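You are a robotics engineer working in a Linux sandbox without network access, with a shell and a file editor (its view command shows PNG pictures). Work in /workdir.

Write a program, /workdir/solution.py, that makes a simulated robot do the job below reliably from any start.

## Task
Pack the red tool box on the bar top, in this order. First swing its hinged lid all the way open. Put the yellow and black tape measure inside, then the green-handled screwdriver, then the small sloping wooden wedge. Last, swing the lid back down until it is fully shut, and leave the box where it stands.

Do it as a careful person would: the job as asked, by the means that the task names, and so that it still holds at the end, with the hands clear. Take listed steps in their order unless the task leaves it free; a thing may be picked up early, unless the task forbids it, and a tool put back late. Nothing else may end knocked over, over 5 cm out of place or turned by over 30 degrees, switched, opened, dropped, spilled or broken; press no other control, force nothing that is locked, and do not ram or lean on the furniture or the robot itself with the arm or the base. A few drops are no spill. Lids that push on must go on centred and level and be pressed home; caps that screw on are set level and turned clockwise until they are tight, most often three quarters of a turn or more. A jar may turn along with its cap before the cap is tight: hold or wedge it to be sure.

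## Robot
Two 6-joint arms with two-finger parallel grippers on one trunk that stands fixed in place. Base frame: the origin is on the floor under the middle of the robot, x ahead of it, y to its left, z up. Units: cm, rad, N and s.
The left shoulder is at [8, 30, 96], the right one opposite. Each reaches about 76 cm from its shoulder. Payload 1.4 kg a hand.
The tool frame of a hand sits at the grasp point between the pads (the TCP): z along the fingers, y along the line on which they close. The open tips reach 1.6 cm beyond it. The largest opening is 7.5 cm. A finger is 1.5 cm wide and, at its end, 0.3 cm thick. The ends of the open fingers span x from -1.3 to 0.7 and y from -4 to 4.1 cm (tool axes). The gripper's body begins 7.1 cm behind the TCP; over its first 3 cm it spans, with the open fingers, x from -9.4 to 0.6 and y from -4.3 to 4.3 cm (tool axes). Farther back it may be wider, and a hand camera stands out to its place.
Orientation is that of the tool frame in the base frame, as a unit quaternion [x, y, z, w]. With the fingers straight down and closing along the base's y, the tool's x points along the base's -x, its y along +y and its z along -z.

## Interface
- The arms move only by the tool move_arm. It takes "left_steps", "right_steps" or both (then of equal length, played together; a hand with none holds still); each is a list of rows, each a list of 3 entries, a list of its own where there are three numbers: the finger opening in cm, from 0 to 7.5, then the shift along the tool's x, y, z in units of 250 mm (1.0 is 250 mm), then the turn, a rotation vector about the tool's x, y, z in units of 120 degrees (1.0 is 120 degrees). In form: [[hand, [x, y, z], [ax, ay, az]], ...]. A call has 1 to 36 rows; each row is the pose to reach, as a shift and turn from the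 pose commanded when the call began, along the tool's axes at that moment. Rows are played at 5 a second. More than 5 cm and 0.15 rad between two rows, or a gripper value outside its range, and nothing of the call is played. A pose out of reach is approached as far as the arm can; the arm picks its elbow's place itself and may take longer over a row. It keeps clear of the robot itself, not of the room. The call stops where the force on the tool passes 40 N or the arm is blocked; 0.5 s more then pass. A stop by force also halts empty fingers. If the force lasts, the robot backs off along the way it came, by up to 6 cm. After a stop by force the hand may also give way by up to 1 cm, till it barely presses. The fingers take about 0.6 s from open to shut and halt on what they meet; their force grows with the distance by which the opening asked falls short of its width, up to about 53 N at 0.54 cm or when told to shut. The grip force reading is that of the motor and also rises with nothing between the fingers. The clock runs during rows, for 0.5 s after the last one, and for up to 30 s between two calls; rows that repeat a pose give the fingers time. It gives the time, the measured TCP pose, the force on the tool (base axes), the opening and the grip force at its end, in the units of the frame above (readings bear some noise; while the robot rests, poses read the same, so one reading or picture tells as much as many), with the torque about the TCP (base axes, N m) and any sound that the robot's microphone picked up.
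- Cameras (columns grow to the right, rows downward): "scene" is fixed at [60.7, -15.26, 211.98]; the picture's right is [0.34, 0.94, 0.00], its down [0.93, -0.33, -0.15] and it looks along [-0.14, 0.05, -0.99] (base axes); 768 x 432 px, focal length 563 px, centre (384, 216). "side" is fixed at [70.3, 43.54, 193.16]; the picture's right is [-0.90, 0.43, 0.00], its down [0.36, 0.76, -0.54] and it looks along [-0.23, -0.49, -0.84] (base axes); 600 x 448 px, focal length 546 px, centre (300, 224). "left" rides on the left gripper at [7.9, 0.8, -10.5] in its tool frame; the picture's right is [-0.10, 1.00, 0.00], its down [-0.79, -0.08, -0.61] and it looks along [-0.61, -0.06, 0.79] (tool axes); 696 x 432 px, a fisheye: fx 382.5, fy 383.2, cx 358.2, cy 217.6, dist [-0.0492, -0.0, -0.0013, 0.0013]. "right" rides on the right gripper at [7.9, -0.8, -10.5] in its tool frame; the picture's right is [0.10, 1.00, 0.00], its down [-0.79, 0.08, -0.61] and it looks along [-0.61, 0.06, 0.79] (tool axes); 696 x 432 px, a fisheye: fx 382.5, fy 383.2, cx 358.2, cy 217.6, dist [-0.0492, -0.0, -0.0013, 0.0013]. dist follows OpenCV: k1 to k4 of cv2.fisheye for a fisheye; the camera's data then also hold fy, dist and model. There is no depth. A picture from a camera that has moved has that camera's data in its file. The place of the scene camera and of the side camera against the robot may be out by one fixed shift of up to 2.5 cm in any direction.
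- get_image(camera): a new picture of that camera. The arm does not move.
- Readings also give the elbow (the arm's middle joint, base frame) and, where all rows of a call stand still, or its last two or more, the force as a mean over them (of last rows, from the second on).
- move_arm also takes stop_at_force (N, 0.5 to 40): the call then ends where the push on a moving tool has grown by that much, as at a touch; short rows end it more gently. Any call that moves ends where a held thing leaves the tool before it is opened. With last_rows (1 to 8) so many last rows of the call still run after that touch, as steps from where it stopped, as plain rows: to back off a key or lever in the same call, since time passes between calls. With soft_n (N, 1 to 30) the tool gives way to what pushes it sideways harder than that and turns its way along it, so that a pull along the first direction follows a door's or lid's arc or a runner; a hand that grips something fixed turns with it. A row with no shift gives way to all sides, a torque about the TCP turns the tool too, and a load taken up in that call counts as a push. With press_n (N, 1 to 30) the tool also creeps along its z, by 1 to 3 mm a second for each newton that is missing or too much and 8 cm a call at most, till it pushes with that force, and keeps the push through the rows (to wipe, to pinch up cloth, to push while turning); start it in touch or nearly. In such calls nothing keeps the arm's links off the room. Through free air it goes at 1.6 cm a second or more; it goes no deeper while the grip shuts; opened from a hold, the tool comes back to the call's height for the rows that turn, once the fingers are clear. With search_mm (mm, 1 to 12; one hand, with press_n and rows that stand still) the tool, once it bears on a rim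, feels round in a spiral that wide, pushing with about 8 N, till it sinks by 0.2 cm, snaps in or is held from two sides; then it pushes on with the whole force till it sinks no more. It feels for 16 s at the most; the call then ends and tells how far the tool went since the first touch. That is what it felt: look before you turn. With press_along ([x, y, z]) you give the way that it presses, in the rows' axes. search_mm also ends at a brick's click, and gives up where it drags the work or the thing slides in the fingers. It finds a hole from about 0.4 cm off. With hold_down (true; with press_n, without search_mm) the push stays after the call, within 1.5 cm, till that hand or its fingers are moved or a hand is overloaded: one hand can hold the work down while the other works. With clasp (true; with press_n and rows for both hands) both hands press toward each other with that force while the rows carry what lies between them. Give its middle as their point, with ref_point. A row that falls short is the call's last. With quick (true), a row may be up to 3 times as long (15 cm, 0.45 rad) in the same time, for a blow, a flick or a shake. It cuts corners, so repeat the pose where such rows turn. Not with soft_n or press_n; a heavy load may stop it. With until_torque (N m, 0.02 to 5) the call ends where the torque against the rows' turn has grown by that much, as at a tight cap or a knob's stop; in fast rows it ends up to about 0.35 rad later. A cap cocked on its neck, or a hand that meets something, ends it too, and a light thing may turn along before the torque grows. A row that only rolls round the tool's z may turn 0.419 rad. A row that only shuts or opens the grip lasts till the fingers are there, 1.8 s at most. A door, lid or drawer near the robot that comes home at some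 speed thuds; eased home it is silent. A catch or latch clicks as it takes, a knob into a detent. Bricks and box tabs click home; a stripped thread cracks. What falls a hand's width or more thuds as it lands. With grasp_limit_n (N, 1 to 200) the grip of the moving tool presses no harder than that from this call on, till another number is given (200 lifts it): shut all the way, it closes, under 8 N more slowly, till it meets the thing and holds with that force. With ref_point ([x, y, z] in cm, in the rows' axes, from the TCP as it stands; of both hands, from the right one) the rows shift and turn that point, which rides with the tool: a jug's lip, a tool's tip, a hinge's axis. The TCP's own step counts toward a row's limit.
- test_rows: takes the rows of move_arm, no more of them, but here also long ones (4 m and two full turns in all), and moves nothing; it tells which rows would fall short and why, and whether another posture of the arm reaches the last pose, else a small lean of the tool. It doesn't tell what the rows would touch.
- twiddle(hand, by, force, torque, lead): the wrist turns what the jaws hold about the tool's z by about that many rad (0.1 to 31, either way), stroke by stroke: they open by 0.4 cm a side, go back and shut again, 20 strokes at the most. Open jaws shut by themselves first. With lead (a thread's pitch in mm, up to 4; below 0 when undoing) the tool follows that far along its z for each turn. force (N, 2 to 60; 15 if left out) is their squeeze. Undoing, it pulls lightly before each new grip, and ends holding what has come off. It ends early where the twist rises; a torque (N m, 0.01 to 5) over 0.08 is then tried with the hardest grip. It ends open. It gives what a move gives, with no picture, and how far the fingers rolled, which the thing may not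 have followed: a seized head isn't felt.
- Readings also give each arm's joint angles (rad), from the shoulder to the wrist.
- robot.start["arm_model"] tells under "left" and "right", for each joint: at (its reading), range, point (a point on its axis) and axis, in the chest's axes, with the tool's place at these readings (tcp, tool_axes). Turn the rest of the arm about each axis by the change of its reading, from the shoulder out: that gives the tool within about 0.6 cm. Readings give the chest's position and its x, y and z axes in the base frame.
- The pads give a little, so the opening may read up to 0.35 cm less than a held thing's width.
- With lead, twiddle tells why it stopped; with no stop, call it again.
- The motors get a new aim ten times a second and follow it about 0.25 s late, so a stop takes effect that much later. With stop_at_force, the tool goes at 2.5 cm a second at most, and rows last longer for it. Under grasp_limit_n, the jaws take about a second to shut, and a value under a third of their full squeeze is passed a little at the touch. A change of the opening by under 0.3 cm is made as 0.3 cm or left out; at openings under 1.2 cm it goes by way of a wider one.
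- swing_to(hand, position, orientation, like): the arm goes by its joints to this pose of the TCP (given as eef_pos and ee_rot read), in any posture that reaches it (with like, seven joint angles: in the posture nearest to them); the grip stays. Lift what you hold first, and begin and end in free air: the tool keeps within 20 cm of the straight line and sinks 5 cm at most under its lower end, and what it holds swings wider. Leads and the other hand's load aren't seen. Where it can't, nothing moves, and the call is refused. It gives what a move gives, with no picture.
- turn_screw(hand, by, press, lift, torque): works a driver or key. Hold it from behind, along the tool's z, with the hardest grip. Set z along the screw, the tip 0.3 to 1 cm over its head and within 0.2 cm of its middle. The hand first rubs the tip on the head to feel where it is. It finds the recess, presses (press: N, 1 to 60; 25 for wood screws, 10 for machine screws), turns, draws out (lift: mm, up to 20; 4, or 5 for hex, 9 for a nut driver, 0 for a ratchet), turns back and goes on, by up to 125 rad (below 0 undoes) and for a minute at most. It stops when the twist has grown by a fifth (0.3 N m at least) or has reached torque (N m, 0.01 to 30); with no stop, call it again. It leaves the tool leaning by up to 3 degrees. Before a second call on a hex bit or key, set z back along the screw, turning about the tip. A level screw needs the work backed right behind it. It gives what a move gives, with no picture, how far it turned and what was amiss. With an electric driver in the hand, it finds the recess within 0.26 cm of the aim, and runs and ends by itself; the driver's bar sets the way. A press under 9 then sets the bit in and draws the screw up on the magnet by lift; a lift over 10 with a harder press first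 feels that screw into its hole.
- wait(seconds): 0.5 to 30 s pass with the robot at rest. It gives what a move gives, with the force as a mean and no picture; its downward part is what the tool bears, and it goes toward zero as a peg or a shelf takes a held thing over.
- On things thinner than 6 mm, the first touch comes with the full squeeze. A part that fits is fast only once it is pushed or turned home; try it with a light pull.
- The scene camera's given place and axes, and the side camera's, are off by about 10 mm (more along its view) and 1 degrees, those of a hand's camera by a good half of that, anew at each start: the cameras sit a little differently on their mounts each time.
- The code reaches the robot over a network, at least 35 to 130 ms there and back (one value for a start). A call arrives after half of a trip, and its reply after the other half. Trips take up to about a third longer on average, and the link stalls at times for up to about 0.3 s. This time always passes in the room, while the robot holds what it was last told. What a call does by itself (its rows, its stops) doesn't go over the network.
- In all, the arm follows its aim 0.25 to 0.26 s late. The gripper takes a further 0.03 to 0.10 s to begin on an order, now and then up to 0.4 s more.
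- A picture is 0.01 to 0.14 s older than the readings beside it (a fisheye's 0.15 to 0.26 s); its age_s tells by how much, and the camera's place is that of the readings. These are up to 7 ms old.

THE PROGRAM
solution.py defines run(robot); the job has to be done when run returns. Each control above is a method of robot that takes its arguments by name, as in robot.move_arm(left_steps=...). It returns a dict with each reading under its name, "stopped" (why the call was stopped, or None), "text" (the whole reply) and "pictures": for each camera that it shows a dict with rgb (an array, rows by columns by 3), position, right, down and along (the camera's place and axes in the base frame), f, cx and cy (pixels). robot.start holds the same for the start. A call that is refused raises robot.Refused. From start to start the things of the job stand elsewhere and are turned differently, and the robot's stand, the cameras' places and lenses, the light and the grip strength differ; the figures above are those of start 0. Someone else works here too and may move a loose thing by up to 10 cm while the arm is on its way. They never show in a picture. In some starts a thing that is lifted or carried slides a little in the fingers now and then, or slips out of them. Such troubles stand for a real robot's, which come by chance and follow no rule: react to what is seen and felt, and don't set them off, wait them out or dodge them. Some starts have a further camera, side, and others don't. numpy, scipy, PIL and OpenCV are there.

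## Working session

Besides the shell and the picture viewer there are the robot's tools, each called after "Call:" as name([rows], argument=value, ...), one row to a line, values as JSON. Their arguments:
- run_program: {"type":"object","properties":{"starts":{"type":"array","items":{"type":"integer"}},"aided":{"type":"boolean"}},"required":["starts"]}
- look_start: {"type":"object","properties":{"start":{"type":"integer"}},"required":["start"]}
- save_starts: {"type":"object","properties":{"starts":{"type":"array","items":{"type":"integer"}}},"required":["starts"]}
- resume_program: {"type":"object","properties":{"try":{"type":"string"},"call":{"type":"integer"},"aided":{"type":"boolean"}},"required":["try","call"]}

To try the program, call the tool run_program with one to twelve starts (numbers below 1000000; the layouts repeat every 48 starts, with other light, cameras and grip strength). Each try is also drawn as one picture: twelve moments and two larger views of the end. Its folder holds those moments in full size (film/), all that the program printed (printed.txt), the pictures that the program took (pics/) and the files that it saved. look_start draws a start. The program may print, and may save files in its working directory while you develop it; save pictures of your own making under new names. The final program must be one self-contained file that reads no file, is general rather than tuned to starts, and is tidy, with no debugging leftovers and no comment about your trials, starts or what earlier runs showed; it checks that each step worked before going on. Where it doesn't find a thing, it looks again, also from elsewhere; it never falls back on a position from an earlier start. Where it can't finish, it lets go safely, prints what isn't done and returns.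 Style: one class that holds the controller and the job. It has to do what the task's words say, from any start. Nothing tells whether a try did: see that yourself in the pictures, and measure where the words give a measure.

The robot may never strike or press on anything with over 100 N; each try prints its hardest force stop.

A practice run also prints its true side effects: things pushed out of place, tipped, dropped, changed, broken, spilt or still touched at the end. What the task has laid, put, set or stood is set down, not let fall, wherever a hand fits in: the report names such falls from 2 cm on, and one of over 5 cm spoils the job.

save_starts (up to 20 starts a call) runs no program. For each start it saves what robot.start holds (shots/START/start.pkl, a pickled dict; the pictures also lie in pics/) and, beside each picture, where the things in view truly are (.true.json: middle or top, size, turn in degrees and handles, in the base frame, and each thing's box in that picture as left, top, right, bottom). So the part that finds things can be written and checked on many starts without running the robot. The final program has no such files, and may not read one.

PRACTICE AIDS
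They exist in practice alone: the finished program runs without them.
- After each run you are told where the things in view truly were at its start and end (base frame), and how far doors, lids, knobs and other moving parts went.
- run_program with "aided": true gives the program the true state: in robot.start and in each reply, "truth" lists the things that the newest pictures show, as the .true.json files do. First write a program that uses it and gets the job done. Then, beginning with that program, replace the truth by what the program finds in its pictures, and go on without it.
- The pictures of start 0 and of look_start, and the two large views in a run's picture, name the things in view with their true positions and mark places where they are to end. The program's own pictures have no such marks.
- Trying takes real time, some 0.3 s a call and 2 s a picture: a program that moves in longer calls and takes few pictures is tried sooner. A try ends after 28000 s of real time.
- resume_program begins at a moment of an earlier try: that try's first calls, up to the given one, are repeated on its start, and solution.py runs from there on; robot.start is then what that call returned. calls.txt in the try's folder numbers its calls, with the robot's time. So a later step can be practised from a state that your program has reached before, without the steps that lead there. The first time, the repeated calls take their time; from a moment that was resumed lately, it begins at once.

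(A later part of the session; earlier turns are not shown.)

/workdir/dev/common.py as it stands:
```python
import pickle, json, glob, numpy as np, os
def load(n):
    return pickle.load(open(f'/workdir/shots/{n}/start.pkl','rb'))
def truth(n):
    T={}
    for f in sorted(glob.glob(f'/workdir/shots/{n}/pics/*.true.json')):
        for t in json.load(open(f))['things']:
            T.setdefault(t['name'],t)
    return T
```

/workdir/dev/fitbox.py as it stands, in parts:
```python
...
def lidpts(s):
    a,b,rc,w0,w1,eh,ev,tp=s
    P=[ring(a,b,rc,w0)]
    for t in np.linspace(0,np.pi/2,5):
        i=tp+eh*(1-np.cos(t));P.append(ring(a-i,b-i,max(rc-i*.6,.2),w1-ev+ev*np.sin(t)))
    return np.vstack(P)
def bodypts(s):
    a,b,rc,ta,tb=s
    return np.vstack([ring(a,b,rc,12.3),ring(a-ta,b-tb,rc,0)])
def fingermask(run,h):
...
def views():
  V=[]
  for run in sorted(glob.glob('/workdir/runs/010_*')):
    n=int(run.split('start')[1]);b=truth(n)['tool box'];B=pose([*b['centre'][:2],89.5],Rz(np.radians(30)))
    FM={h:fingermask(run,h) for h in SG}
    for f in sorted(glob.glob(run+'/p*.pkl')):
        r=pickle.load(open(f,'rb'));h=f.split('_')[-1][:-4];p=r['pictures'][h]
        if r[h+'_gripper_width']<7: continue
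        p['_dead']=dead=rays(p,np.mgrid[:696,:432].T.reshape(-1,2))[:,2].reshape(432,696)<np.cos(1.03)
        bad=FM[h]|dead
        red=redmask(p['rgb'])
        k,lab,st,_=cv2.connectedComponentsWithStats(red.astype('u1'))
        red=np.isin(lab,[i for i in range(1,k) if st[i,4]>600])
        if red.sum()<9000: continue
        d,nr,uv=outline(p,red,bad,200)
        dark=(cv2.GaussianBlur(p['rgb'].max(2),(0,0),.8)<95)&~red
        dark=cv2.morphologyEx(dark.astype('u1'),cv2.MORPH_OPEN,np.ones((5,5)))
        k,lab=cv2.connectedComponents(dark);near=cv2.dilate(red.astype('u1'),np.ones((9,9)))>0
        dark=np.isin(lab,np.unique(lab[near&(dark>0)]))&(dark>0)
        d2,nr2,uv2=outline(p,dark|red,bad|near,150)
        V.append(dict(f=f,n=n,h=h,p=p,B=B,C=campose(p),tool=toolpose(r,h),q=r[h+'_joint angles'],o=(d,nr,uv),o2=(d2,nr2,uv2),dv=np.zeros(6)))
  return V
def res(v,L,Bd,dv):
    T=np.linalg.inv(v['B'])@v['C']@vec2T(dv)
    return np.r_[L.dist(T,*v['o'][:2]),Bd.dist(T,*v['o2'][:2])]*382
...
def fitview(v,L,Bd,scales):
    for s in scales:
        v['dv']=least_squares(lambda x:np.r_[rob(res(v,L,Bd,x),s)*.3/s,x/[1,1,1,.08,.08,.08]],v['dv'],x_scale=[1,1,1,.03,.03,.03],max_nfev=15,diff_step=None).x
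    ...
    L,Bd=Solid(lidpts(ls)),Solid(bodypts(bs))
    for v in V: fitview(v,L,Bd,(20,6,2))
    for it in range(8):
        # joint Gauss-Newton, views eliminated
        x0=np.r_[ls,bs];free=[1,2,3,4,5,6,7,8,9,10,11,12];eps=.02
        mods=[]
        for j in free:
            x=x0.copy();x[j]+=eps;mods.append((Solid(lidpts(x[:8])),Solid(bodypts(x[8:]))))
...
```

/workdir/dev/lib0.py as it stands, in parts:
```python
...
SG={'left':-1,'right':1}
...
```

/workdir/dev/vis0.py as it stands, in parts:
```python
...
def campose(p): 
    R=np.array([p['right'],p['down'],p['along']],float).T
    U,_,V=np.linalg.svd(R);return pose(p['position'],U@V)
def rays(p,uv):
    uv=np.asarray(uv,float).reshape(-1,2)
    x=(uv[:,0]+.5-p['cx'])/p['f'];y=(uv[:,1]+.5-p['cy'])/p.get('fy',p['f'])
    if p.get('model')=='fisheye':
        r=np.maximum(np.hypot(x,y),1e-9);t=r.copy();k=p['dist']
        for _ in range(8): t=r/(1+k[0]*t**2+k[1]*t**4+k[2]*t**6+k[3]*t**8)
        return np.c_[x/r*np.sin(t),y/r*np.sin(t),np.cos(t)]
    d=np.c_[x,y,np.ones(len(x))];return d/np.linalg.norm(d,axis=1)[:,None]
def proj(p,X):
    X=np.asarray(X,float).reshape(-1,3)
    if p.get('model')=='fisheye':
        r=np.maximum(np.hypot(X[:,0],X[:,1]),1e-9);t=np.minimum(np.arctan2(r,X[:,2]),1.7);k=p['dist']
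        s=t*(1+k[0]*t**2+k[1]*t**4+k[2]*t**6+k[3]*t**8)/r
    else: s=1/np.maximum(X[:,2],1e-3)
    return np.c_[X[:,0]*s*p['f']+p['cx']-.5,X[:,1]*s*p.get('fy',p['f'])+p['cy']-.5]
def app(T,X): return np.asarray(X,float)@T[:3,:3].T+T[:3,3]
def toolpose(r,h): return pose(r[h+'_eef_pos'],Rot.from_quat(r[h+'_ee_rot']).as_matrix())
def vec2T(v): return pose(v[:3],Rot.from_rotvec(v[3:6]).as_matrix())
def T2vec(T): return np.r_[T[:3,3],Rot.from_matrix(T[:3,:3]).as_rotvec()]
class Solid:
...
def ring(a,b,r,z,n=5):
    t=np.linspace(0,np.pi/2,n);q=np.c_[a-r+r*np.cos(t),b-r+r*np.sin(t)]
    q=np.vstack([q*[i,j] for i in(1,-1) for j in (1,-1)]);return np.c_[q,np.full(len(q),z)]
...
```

View /workdir/dev/c.jpg

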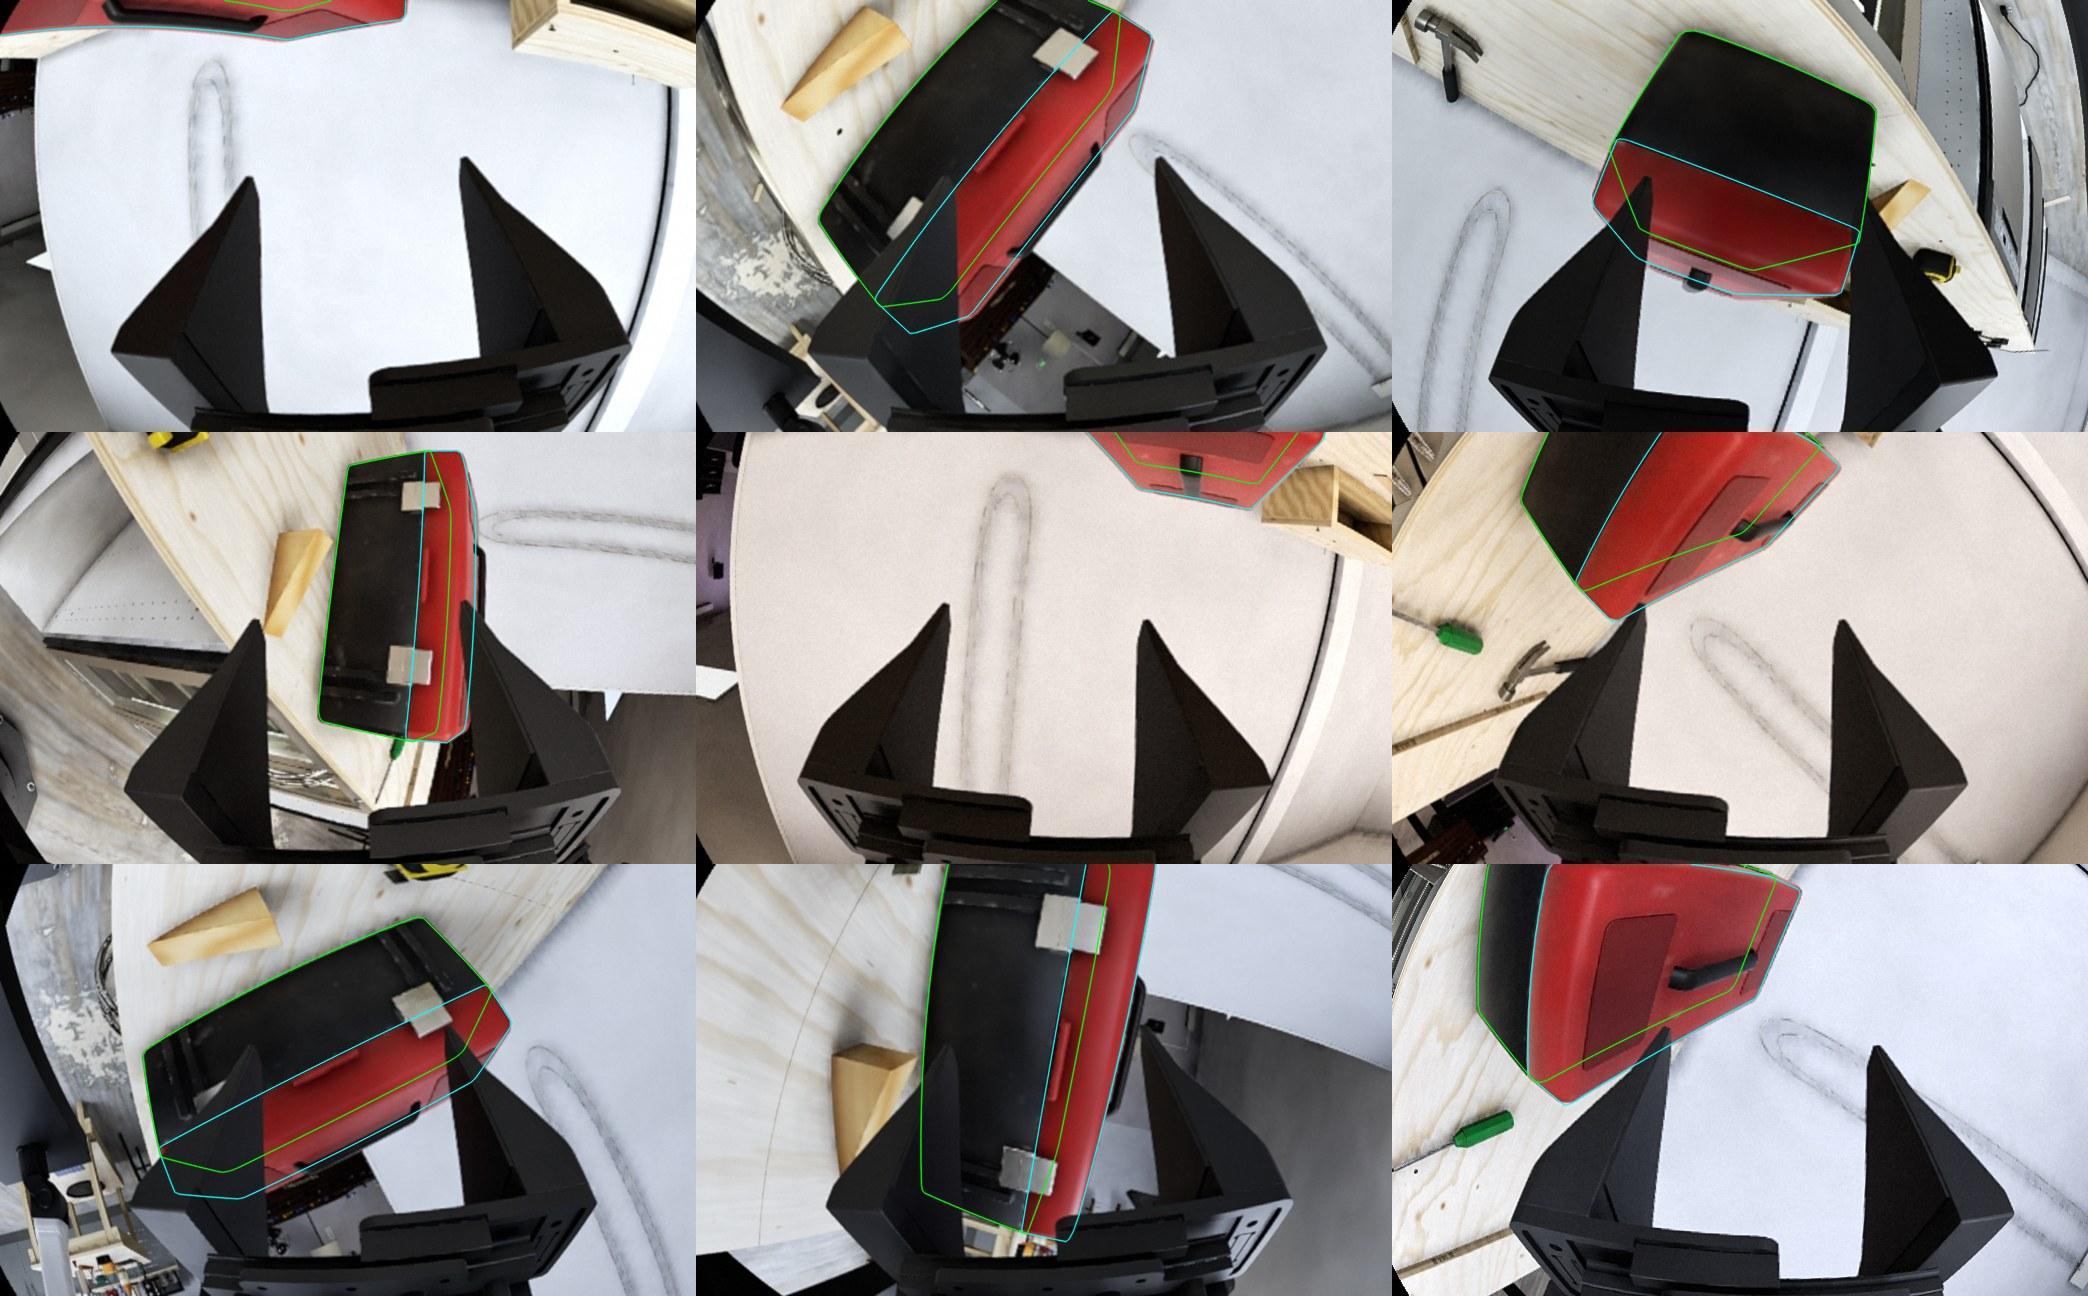

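```bash
cd /workdir/dev; cat >> vis0.py <<'E'
def redness(rgb):
    f=cv2.GaussianBlur(rgb.astype('f4'),(0,0),0.8);r,g,b=f[...,0],f[...,1],f[...,2]
    return (r-g-1.5*np.maximum(g-b,0)-0.5*np.maximum(b-g-15,0))/(r+g+40)
def redmask(rgb): return redness(rgb)>0.12
def outline(p,mask,bad=None,n=250):
    "boundary rays + outward normals, moved to the strongest colour edge"
    m=cv2.GaussianBlur(mask.astype('f4'),(0,0),2.0)
    cs,_=cv2.findContours(mask.astype('u1'),cv2.RETR_EXTERNAL,cv2.CHAIN_APPROX_NONE)
    if not cs: return np.zeros((0,3)),np.zeros((0,3)),np.zeros((0,2))
    c=np.vstack([k[:,0] for k in cs]);H,W=mask.shape
    k=(c[:,0]>4)&(c[:,0]<W-5)&(c[:,1]>4)&(c[:,1]<H-5)
    if bad is not None:k&=~bad[c[:,1],c[:,0]]
    c=c[k];c=c[::max(1,len(c)//n)]
    if not len(c): return np.zeros((0,3)),np.zeros((0,3)),np.zeros((0,2))
    g=-np.c_[m[c[:,1],c[:,0]+1]-m[c[:,1],c[:,0]-1],m[c[:,1]+1,c[:,0]]-m[c[:,1]-1,c[:,0]]]
    g/=np.linalg.norm(g,axis=1)[:,None]+1e-9
    s=np.arange(-3,3.6,.5);P=(c[:,None]+g[:,None]*s[None,:,None]).astype('f4')
    f=cv2.GaussianBlur(p['rgb'].astype('f4'),(0,0),0.7)
    pr=cv2.remap(f,P[...,0],P[...,1],cv2.INTER_LINEAR)
    G=np.linalg.norm(pr[:,2:]-pr[:,:-2],axis=2);G=np.maximum(G-.6*G.max(1)[:,None],0)+1e-9
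    uv=c+g*((G@s[1:-1])/G.sum(1))[:,None]
    d=rays(p,uv);t=rays(p,uv+np.c_[-g[:,1],g[:,0]])-d;nr=np.cross(t,d);nr/=np.linalg.norm(nr,axis=1)[:,None]+1e-12
    nr*=np.sign(np.sum(nr*(rays(p,uv+g)-d),1))[:,None]
    return d,nr,uv
E
python3 - <<'E'
import re
s=open('fitbox.py').read()
s=s.replace("ring(a,b,rc,12.3),ring(a-ta,b-tb,rc,0)","ring(a,b,rc,12.3),ring(a-ta,b-tb,rc,.5),ring(a-ta-.4,b-tb-.4,rc-.4,0)")
s=s.replace("if red.sum()<9000","if red.sum()<12000")
s=s.replace("for it in range(8)","for it in range(10)")
s=s.replace("    ims=[]\n","""    for v in V:
        E=np.linalg.inv(v['tool'])@v['C']@vec2T(v['dv'])@np.linalg.inv(np.linalg.inv(v['tool'])@v['C'])
        e=T2vec(E);r=np.abs(res(v,L,Bd,v['dv']))
        if len(v['o2'][0])>80: print(v['n'],v['h'][0],'tool-frame err',e[:3].round(1),np.degrees(e[3:]).round(1),'world',(v['tool'][:3,:3]@e[:3]).round(1),(v['tool'][:3,:3]@np.degrees(e[3:])).round(1),'in %.2f'%(r<2).mean())
    ims=[]
""")
open('fitbox.py','w').write(s)
E
python3 fitbox.py | cut -c1-150
```

```text
65
[20.   10.25  1.6  12.39 17.83  1.62  1.39  0.23] [20.03 10.37  1.78  0.74  0.66] 0.7196300709884127
[20.   10.22  1.54 12.36 17.83  1.8   1.25  0.22] [20.05 10.38  1.86  0.71  0.59] 0.7037711683439591
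[20.   10.2   1.51 12.34 17.83  1.99  1.18  0.23] [20.07 10.37  1.91  0.7   0.55] 0.7068693004567488
[20.   10.18  1.49 12.32 17.84  2.26  1.12  0.24] [20.07 10.37  1.94  0.7   0.54] 0.7108279285492836
[20.   10.16  1.49 12.31 17.84  2.53  1.09  0.24] [20.09 10.36  1.97  0.71  0.51] 0.7184740110238078
[20.   10.16  1.48 12.3  17.85  2.7   1.07  0.24] [20.09 10.36  1.99  0.72  0.5 ] 0.7219312923687782
[20.   10.15  1.47 12.3  17.85  2.85  1.06  0.25] [20.1  10.35  2.    0.72  0.49] 0.727853569326395
[20.   10.14  1.47 12.29 17.85  3.05  1.04  0.25] [20.11 10.34  2.01  0.73  0.48] 0.730001765320592
[20.   10.14  1.46 12.29 17.86  3.16  1.02  0.26] [20.11 10.34  2.01  0.73  0.48] 0.7297704332172246
[20.   10.13  1.46 12.29 17.87  3.39  1.02  0.26] [20.11 10.33  2.02  0.74  0.47] 0.7304372105258135
10 l tool-frame err [-0.6 -0.2  1.1] [ 1.2  2.7 -6.3] world [ 1.2 -0.2 -0.4] [-5.3  2.7  3.6] in 0.63
10 l tool-frame err [-0.7 -0.8  1. ] [ 1.2 -1.2 -8.2] world [ 0.3 -1.  -1. ] [-7.3  3.5  2.1] in 0.63
10 l tool-frame err [-0.5 -1.3  1. ] [ 1.8 -0.8 -7.5] world [ 0.2 -0.7 -1.5] [-6.4  3.8  2.2] in 0.50
10 l tool-frame err [-0.7 -0.4  0.8] [ 0.6  1.4 -8. ] world [ 1.1 -0.4  0.1] [-5.4  4.7  3.9] in 0.92
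10 l tool-frame err [-0.3  0.4  0.6] [ 1.6  0.4 -8.6] world [ 0.7 -0.1 -0.1] [-5.4  6.2  3.1] in 0.51
10 l tool-frame err [0.  0.2 1.4] [-0.7  2.6 -5.8] world [ 0.9  0.3 -1.1] [-2.7  2.   5.5] in 0.65
10 l tool-frame err [-0.2 -0.8  1. ] [ 3.1 -0.5 -5.3] world [ 0.1 -0.2 -1.3] [-2.9  4.   3.8] in 0.40
10 l tool-frame err [-0.6 -0.9  1.1] [ 1.5 -1.1 -7.8] world [ 0.3 -1.1 -1.1] [-6.8  3.5  2.4] in 0.56
10 l tool-frame err [-0.5 -1.3  1.4] [ 1.9  0.1 -4.3] world [ 0.9 -0.8 -1.6] [-4.   2.4  0.9] in 0.62
10 l tool-frame err [-0.8 -1.1  1.4] [ 2.6  0.4 -5.9] world [ 0.2 -1.1 -1.6] [-3.6  4.   3.5] in 0.69
10 r tool-frame err [-1.3  0.3  0.6] [1.7 0.3 1.7] world [ 0.2  1.4 -0.6] [ 1.9 -1.4 -0.6] in 0.77
10 r tool-frame err [-0.9 -0.   1. ] [0.3 0.1 0.4] world [0.9 0.8 0.5] [ 0.3  0.  -0.4] in 0.77
10 r tool-frame err [-0.1 -0.   0.7] [ 0.6  0.2 -0.5] world [ 0.4  0.6 -0.2] [-0.2 -0.7 -0.4] in 0.81
10 r tool-frame err [-0.2 -0.3  1.4] [-0.4 -1.9 -0.6] world [ 0.5  0.6 -1.2] [-0.7 -1.6 -1. ] in 0.92
10 r tool-frame err [ 0.  -0.4  1.6] [-0.1 -1.6 -0.6] world [ 0.4  0.9 -1.3] [-0.6 -1.4 -0.8] in 0.86
10 r tool-frame err [-0.4  0.5  1.2] [ 1.3 -1.6  0.8] world [ 0.6  0.9 -0.8] [ 0.7 -1.8 -0.9] in 0.79
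10 r tool-frame err [ 0.1 -0.2  1.1] [ 0.3 -1.6 -0.7] world [ 0.6  0.7 -0.7] [-0.7 -1.2 -1.1] in 0.87
10 l tool-frame err [-0.5 -0.2  0.8] [ 0.9  2.3 -7.6] world [ 0.7 -0.3 -0.6] [-2.7  2.5  7. ] in 0.54
10 l tool-frame err [-0.5 -1.7  3.5] [ 4.3 -0.7 -8.3] world [ 0.7 -1.8 -3.4] [-5.1 -0.3  7.9] in 0.38
14 l tool-frame err [ 1.  -0.5  0.4] [-1.5  2.   5.5] world [-0.4 -0.5 -1. ] [ 4.9  2.  -2.9] in 0.64
14 r tool-frame err [0.5 0.2 0.5] [ 1.3  0.9 -1.8] world [ 0.   0.2 -0.7] [-2.2  0.9  0.4] in 0.87
14 l tool-frame err [ 1.  -0.3  0.3] [-1.9  2.1  5.4] world [-0.1 -0.2 -1.1] [ 5.9  1.3 -0.1] in 0.50
14 l tool-frame err [ 1.  -0.3  0.2] [-1.8  2.1  5.4] world [-0.2 -0.2 -1. ] [ 6.   1.3 -0.1] in 0.47
14 l tool-frame err [-0.2 -0.8  1. ] [1.4 2.  6.2] world [ 0.6 -0.4 -1.1] [ 6.6 -0.3 -0. ] in 0.57
14 l tool-frame err [0.8 0.7 1.2] [-3.1 -0.5  6.5] world [ 0.6 -0.4 -1.4] [ 7.2 -0.7 -0.4] in 0.68
14 l tool-frame err [ 0.  -0.6  0.7] [-1.4  2.   7.2] world [ 0.4 -0.4 -0.7] [ 7.3 -2.2  0.2] in 0.55
14 l tool-frame err [-0.   0.8  1.1] [-2.8 -0.   4.3] world [ 0.3 -0.4 -1.3] [ 4.  -2.4 -2.2] in 0.50
14 l tool-frame err [0.2 0.8 1.5] [-3.3  0.1  4.6] world [ 0.7 -0.6 -1.4] [ 5.2 -1.9 -0.9] in 0.47
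14 l tool-frame err [ 0.1 -0.2  0.7] [-2.3  1.8  7.2] world [ 0.5 -0.3 -0.5] [ 7.2 -2.5 -1.4] in 0.60
14 l tool-frame err [0.1 1.1 1.3] [-2.4 -0.9  5.2] world [ 0.5 -0.3 -1.6] [ 5.4 -1.6 -1.2] in 0.62
14 r tool-frame err [-0.5  0.2  0.9] [1.7 4.5 0.1] world [0.5 0.8 0.3] [-3.4  3.2 -1.3] in 0.90
14 r tool-frame err [0.  0.2 0.1] [ 2.2  0.4 -2.4] world [ 0.   0.  -0.2] [-3.2 -0.9  0.3] in 0.73
14 r tool-frame err [0.4 0.8 0.6] [ 0.3  1.9 -1.4] world [-0.   0.1 -1.1] [-2.2  0.2 -0.7] in 0.90
14 r tool-frame err [0.4 0.9 0.5] [ 0.2  2.4 -1. ] world [-0.3  0.1 -1.1] [-2.5  0.4 -0.9] in 0.64
14 r tool-frame err [-0.  -0.5  0.5] [ 1.6 -0.4 -1.9] world [ 0.4 -0.1 -0.7] [-2.4 -0.8  0. ] in 0.69
14 r tool-frame err [0.  0.4 0.3] [ 1.9  1.2 -2.1] world [ 0.1 -0.  -0.5] [-2.9 -1.1 -0. ] in 0.78
14 r tool-frame err [ 0.3 -0.4  0.6] [ 1.4 -0.6 -1.8] world [ 0.3  0.2 -0.8] [-2.3 -0.2 -0.5] in 0.67
14 r tool-frame err [ 0.3 -0.4  0.5] [ 1.3 -0.7 -1.6] world [ 0.2  0.  -0.7] [-2.1 -0.3 -0.3] in 0.52
14 l tool-frame err [ 0.2 -0.5  0.7] [-3.1  2.2  5. ] world [-0.1 -0.5 -0.7] [ 5.5 -0.3 -3. ] in 0.73
2 l tool-frame err [ 0.   0.7 -0.1] [-2.3 -0.1  1.7] world [-0.1  0.7  0.1] [ 2.8 -0.1  0.4] in 0.64
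2 r tool-frame err [ 0.1 -0.4  0.1] [ 1.6 -1.3  1.4] world [-0.  -0.4 -0.1] [-0.1 -1.3 -2.1] in 0.73
2 l tool-frame err [-0.1  0.8  0.3] [-3.2  2.7 -1.9] world [ 0.4  0.8 -0. ] [-0.3  2.7  3.7] in 0.36
2 l tool-frame err [-0.   0.8  0.3] [-3.2  2.4 -2. ] world [ 0.4  0.7 -0.1] [-0.4  2.5  3.7] in 0.39
2 l tool-frame err [ 0.8  0.5 -0.2] [-2.8 -0.2  1.1] world [ 0.1  0.9 -0.1] [ 1.2 -2.8  0.6] in 0.59
2 l tool-frame err [ 0.2  0.4 -0.1] [-2.2  2.4  1.6] world [ 0.4  0.3 -0. ] [ 3.1 -1.8  0.5] in 0.74
2 l tool-frame err [0.2 0.7 0.4] [-3.5 -2.9  1.4] world [ 0.1 -0.1 -0.8] [ 3.5 -1.1  3. ] in 0.58
2 l tool-frame err [-0.1  0.5  0. ] [-0.3  1.6  1.8] world [ 0.1 -0.2  0.4] [ 1.9 -1.4  0.6] in 0.54
2 l tool-frame err [-0.   0.4 -0.6] [-3.7 -0.9  2. ] world [-0.3  0.4  0.6] [ 2.3 -3.6  0.9] in 0.58
2 l tool-frame err [ 0.2  0.6 -0.3] [-1.3  2.5  1.4] world [0.4 0.3 0.5] [ 2.4 -1.9  0.7] in 0.51
2 l tool-frame err [ 0.1  0.6 -0.4] [-2.9  0.7  1.4] world [0.1 0.5 0.5] [ 2.4 -2.2  0.5] in 0.64
2 l tool-frame err [ 0.1  0.3 -0.5] [-2.  -3.5  2.9] world [-0.4  0.3  0.1] [ 3.7 -3.   1.2] in 0.48
2 l tool-frame err [0.4 0.8 0.4] [0.7 1.1 1.2] world [0.8 0.  0.6] [ 1.7 -0.3  0.7] in 0.55
2 r tool-frame err [-1.2 -0.5  0.4] [1.8 1.  1.7] world [ 1.  -0.1  1. ] [ 0.3  1.5 -2.1] in 0.65
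2 r tool-frame err [-0.5  0.1  0.5] [ 1.3 -0.   1.5] world [ 0.2  0.7 -0.1] [ 1.5 -0.6 -1.3] in 0.74
2 r tool-frame err [-0.8  0.1  0.3] [1.5 0.4 1.4] world [ 0.1  0.8 -0.1] [ 1.1 -1.1 -1.4] in 0.73
2 r tool-frame err [-0.7 -0.3  0.5] [ 2.  -0.6  1.9] world [0.6 0.7 0. ] [ 2.  -1.8 -0.9] in 0.65
2 r tool-frame err [-0.8 -0.1  0.4] [1.2 0.3 1.5] world [0.2 0.9 0.2] [ 1.4 -0.5 -1.3] in 0.59
2 r tool-frame err [-0.8 -0.2 -0.2] [ 1.6 -0.7  1.2] world [ 0.4 -0.7  0. ] [-0.9  1.4 -1.3] in 0.46
2 r tool-frame err [-1.1 -0.3  0.3] [1.9 0.2 1.5] world [0.  1.1 0.1] [ 1.9 -1.4 -0.6] in 0.57
2 r tool-frame err [-0.3 -1.3  0.3] [-0.4 -1.1  0.8] world [ 0.1 -0.7 -1.2] [ 0.5 -0.4 -1.3] in 0.81
2 r tool-frame err [-0.9 -1.2  0.4] [-0.8 -0.4  1.3] world [ 0.2 -0.9 -1.2] [ 1.2 -0.2 -1.1] in 0.74
2 l tool-frame err [-0.1  0.3 -0.1] [-2.9 -0.3  2.4] world [0.  0.3 0.1] [ 3.6 -0.6 -1. ] in 0.59
2 l tool-frame err [-0.2  0.3  0.1] [-1.5 -0.8  2.4] world [ 0.2  0.3 -0.1] [ 2.1 -1.  -1.8] in 0.40
2 l tool-frame err [-0.4  0.  -0.5] [-4.7 -0.9  1.6] world [ 0.3 -0.1  0.6] [ 4.  -3.1 -0.2] in 0.69
```

```bash
cd /workdir/dev; cat > showres.py <<'E'
from fitbox import *
V,ls,bs=pickle.load(open('boxfit.pkl','rb'))
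ls=np.array([20,10.2,1.5,12.35,17.83,1.9,1.2,.23]);bs=np.array([20.05,10.3,1.8,.7,.55])
L,Bd=Solid(lidpts(ls)),Solid(bodypts(bs));ims=[]
W=[v for v in V if len(v['o2'][0])>80]
for v in [W[i] for i in (1,6,23,27,43,55)]:
    fitview(v,L,Bd,(2,))
    im=(255*(v['p']['rgb']/255)**.7).astype('u1');r=res(v,L,Bd,v['dv'])
    for uv,e in zip(np.vstack([v['o'][2],v['o2'][2]]),r):
        c=(0,255,0) if abs(e)<1 else (255,255,0) if 0<e<3 else (255,0,255) if e>0 else (0,255,255) if e>-3 else (0,0,255)
        cv2.circle(im,tuple(np.round(uv).astype(int)),1,c,-1)
    ims.append(im)
Image.fromarray(np.vstack([np.hstack(ims[i:i+3]) for i in (0,3)])).save('c.jpg',quality=92)
E
python3 showres.py
```

```text
(no output)
```

View /workdir/dev/c.jpg

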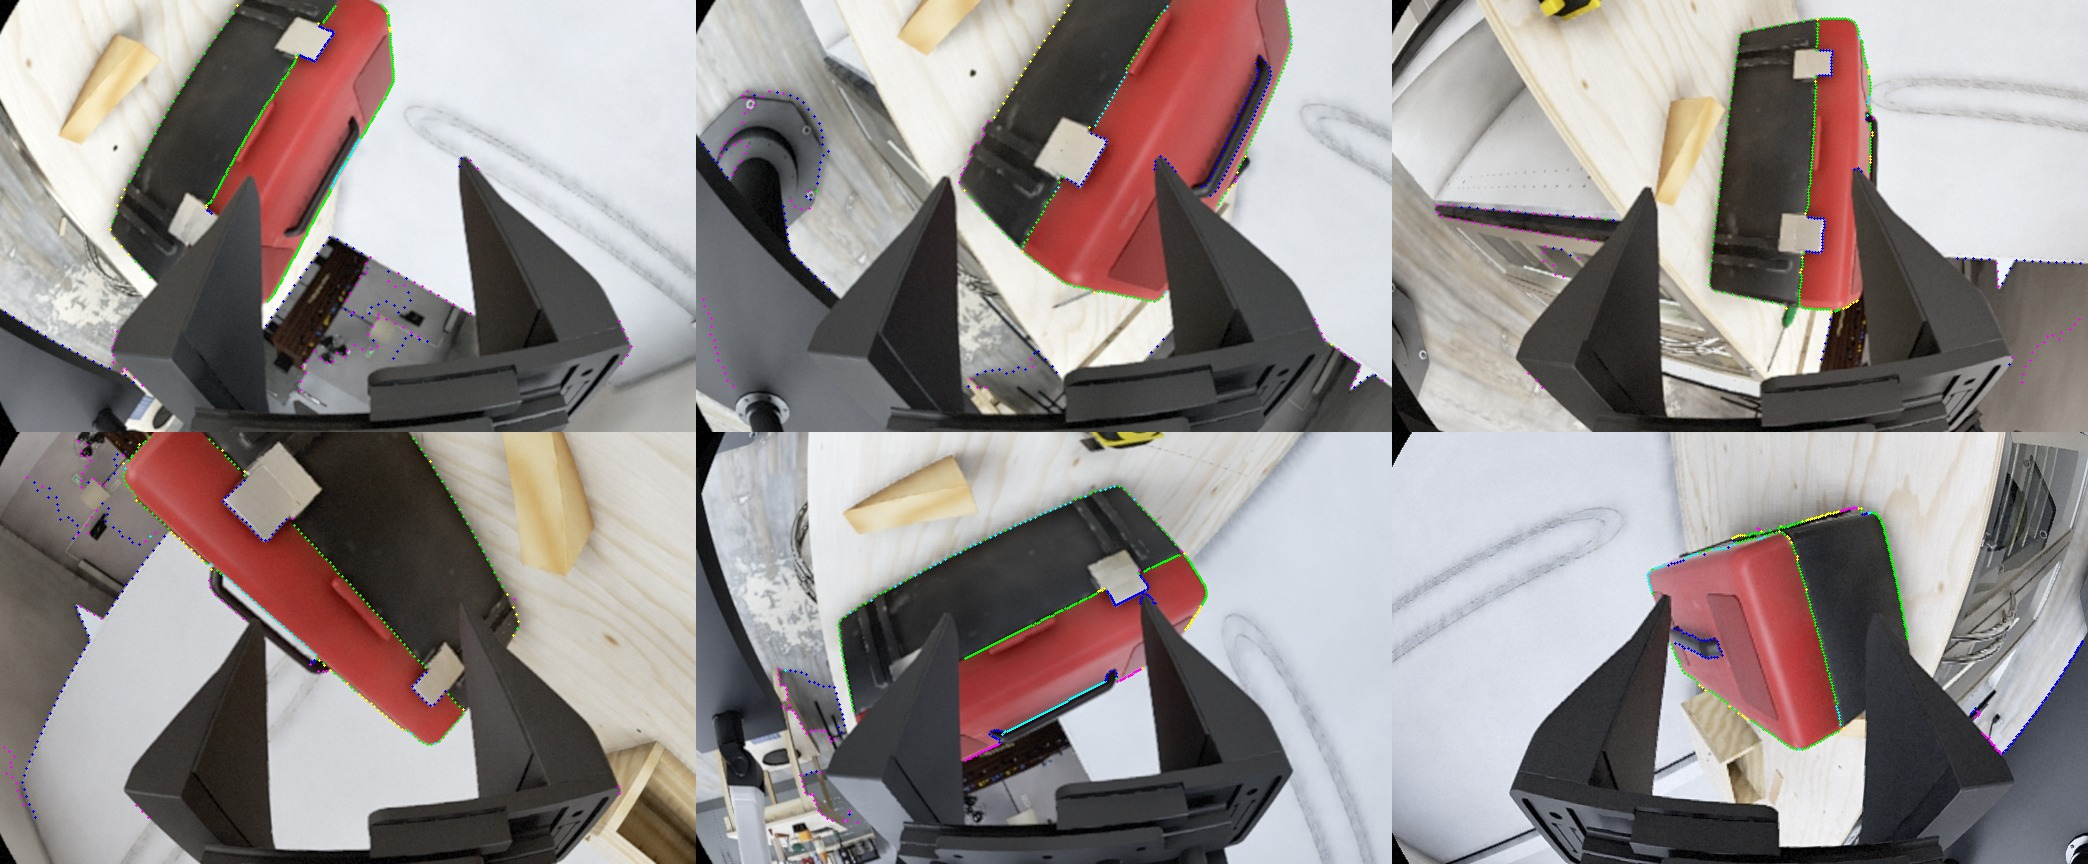

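```bash
cd /workdir/dev; cat > tips.py <<'E'
from vis0 import *
def tips(p,guess,need=60):
    g=cv2.GaussianBlur(p['rgb'].astype('f4').mean(2),(0,0),.7);out=[]
    for (u,v),side in zip(guess,(1,-1)):
        u,v=int(u),int(v);W=g[v-45:v+60,u-45:u+45]
        lo=np.percentile(W[-15:],10);hi=np.percentile(W[:60],60)
        th=(lo+hi)/2
        big=cv2.resize(W,None,fx=4,fy=4,interpolation=cv2.INTER_LINEAR)<th
        k,lab,st,_=cv2.connectedComponentsWithStats(big.astype('u1'))
        cnt=np.bincount(lab[-1],minlength=k);cnt[0]=0;i=cnt.argmax();m=lab==i;top=st[i,1]
        if hi-lo<need or top<4 or top>330 or m[top+30:top+80].sum(1).max()>130 or m[top+30:top+80].sum(1).min()<15: out.append([np.nan]*2);continue
        rows=np.arange(top+24,top+64);e=np.array([np.flatnonzero(m[r])[-1]+1 if side>0 else np.flatnonzero(m[r])[0] for r in rows])
        out.append([u-45+e.mean()/4-.5,v-45+top/4-.5])
    return np.array(out)
G={'left':[(257,187),(460,168)],'right':[(252,168),(458,187)]}
if __name__=='__main__':
  for h in SG:
    A=[]
    for n in range(48):
        s=load(n);A.append(tips(s['pictures'][h],G[h]))
    for run in sorted(glob.glob('/workdir/runs/010_*')):
        f=sorted(glob.glob(run+'/p*_%s.pkl'%h))[1];A.append(tips(pickle.load(open(f,'rb'))['pictures'][h],G[h]));print(A[-1].ravel())
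    A=np.array(A);m=np.nanmean(A,0);print(h,np.isfinite(A[:,:,0]).sum(0),m.ravel(),np.nanstd(A,0).ravel())
    M=np.mean([np.linalg.inv(toolpose(load(n),h))@campose(load(n)['pictures'][h]) for n in range(48)],0);p=s['pictures'][h]
    print('nominal',proj(p,app(np.linalg.inv(M),[[0.7,-3.75,1.6],[0.7,3.75,1.6],[0,-3.75,1.6],[0,3.75,1.6],[-.5,-3.75,1.6],[-.5,3.75,1.6]])).ravel())
    d=rays(p,m)@M[:3,:3].T
    print([M[:3,3]+d[i]*(y-M[1,3])/d[i,1] for i,y in enumerate((-3.75,3.75))])
    print(np.round(M,4))
E
python3 tips.py
```

```text
[255.38 176.   459.48 156.25]
[261.76 186.5  460.   167.75]
[257.78 180.75 445.33 162.25]
left [25 49] [260.12 185.36 456.94 167.38] [ 5.77  7.19 10.06  8.82]
nominal [258.51 181.25 455.98 164.6  262.7  196.18 455.23 180.39 265.63 206.41 454.64 191.2 ]
[array([ 0.48, -3.75,  1.65]), array([0.68, 3.75, 1.43])]
[[ -0.1   -0.79  -0.61   7.91]
 [  1.    -0.08  -0.06   0.78]
 [ -0.    -0.61   0.79 -10.5 ]
 [  0.     0.     0.     1.  ]]
[259.27 175.5  463.69 194.  ]
[253.1  170.5  443.95 187.  ]
[278.16 162.   477.81 180.75]
right [12  9] [258.72 161.21 456.79 180.58] [11.76  8.03 13.83  7.02]
nominal [259.26 164.79 457.   181.41 260.03 180.6  452.81 196.35 260.62 191.42 449.87 206.6 ]
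[array([ 0.89, -3.75,  1.54]), array([0.71, 3.75, 1.65])]
[[  0.1   -0.79  -0.61   7.91]
 [  1.     0.08   0.06  -0.78]
 [  0.    -0.61   0.79 -10.48]
 [  0.     0.     0.     1.  ]]
```

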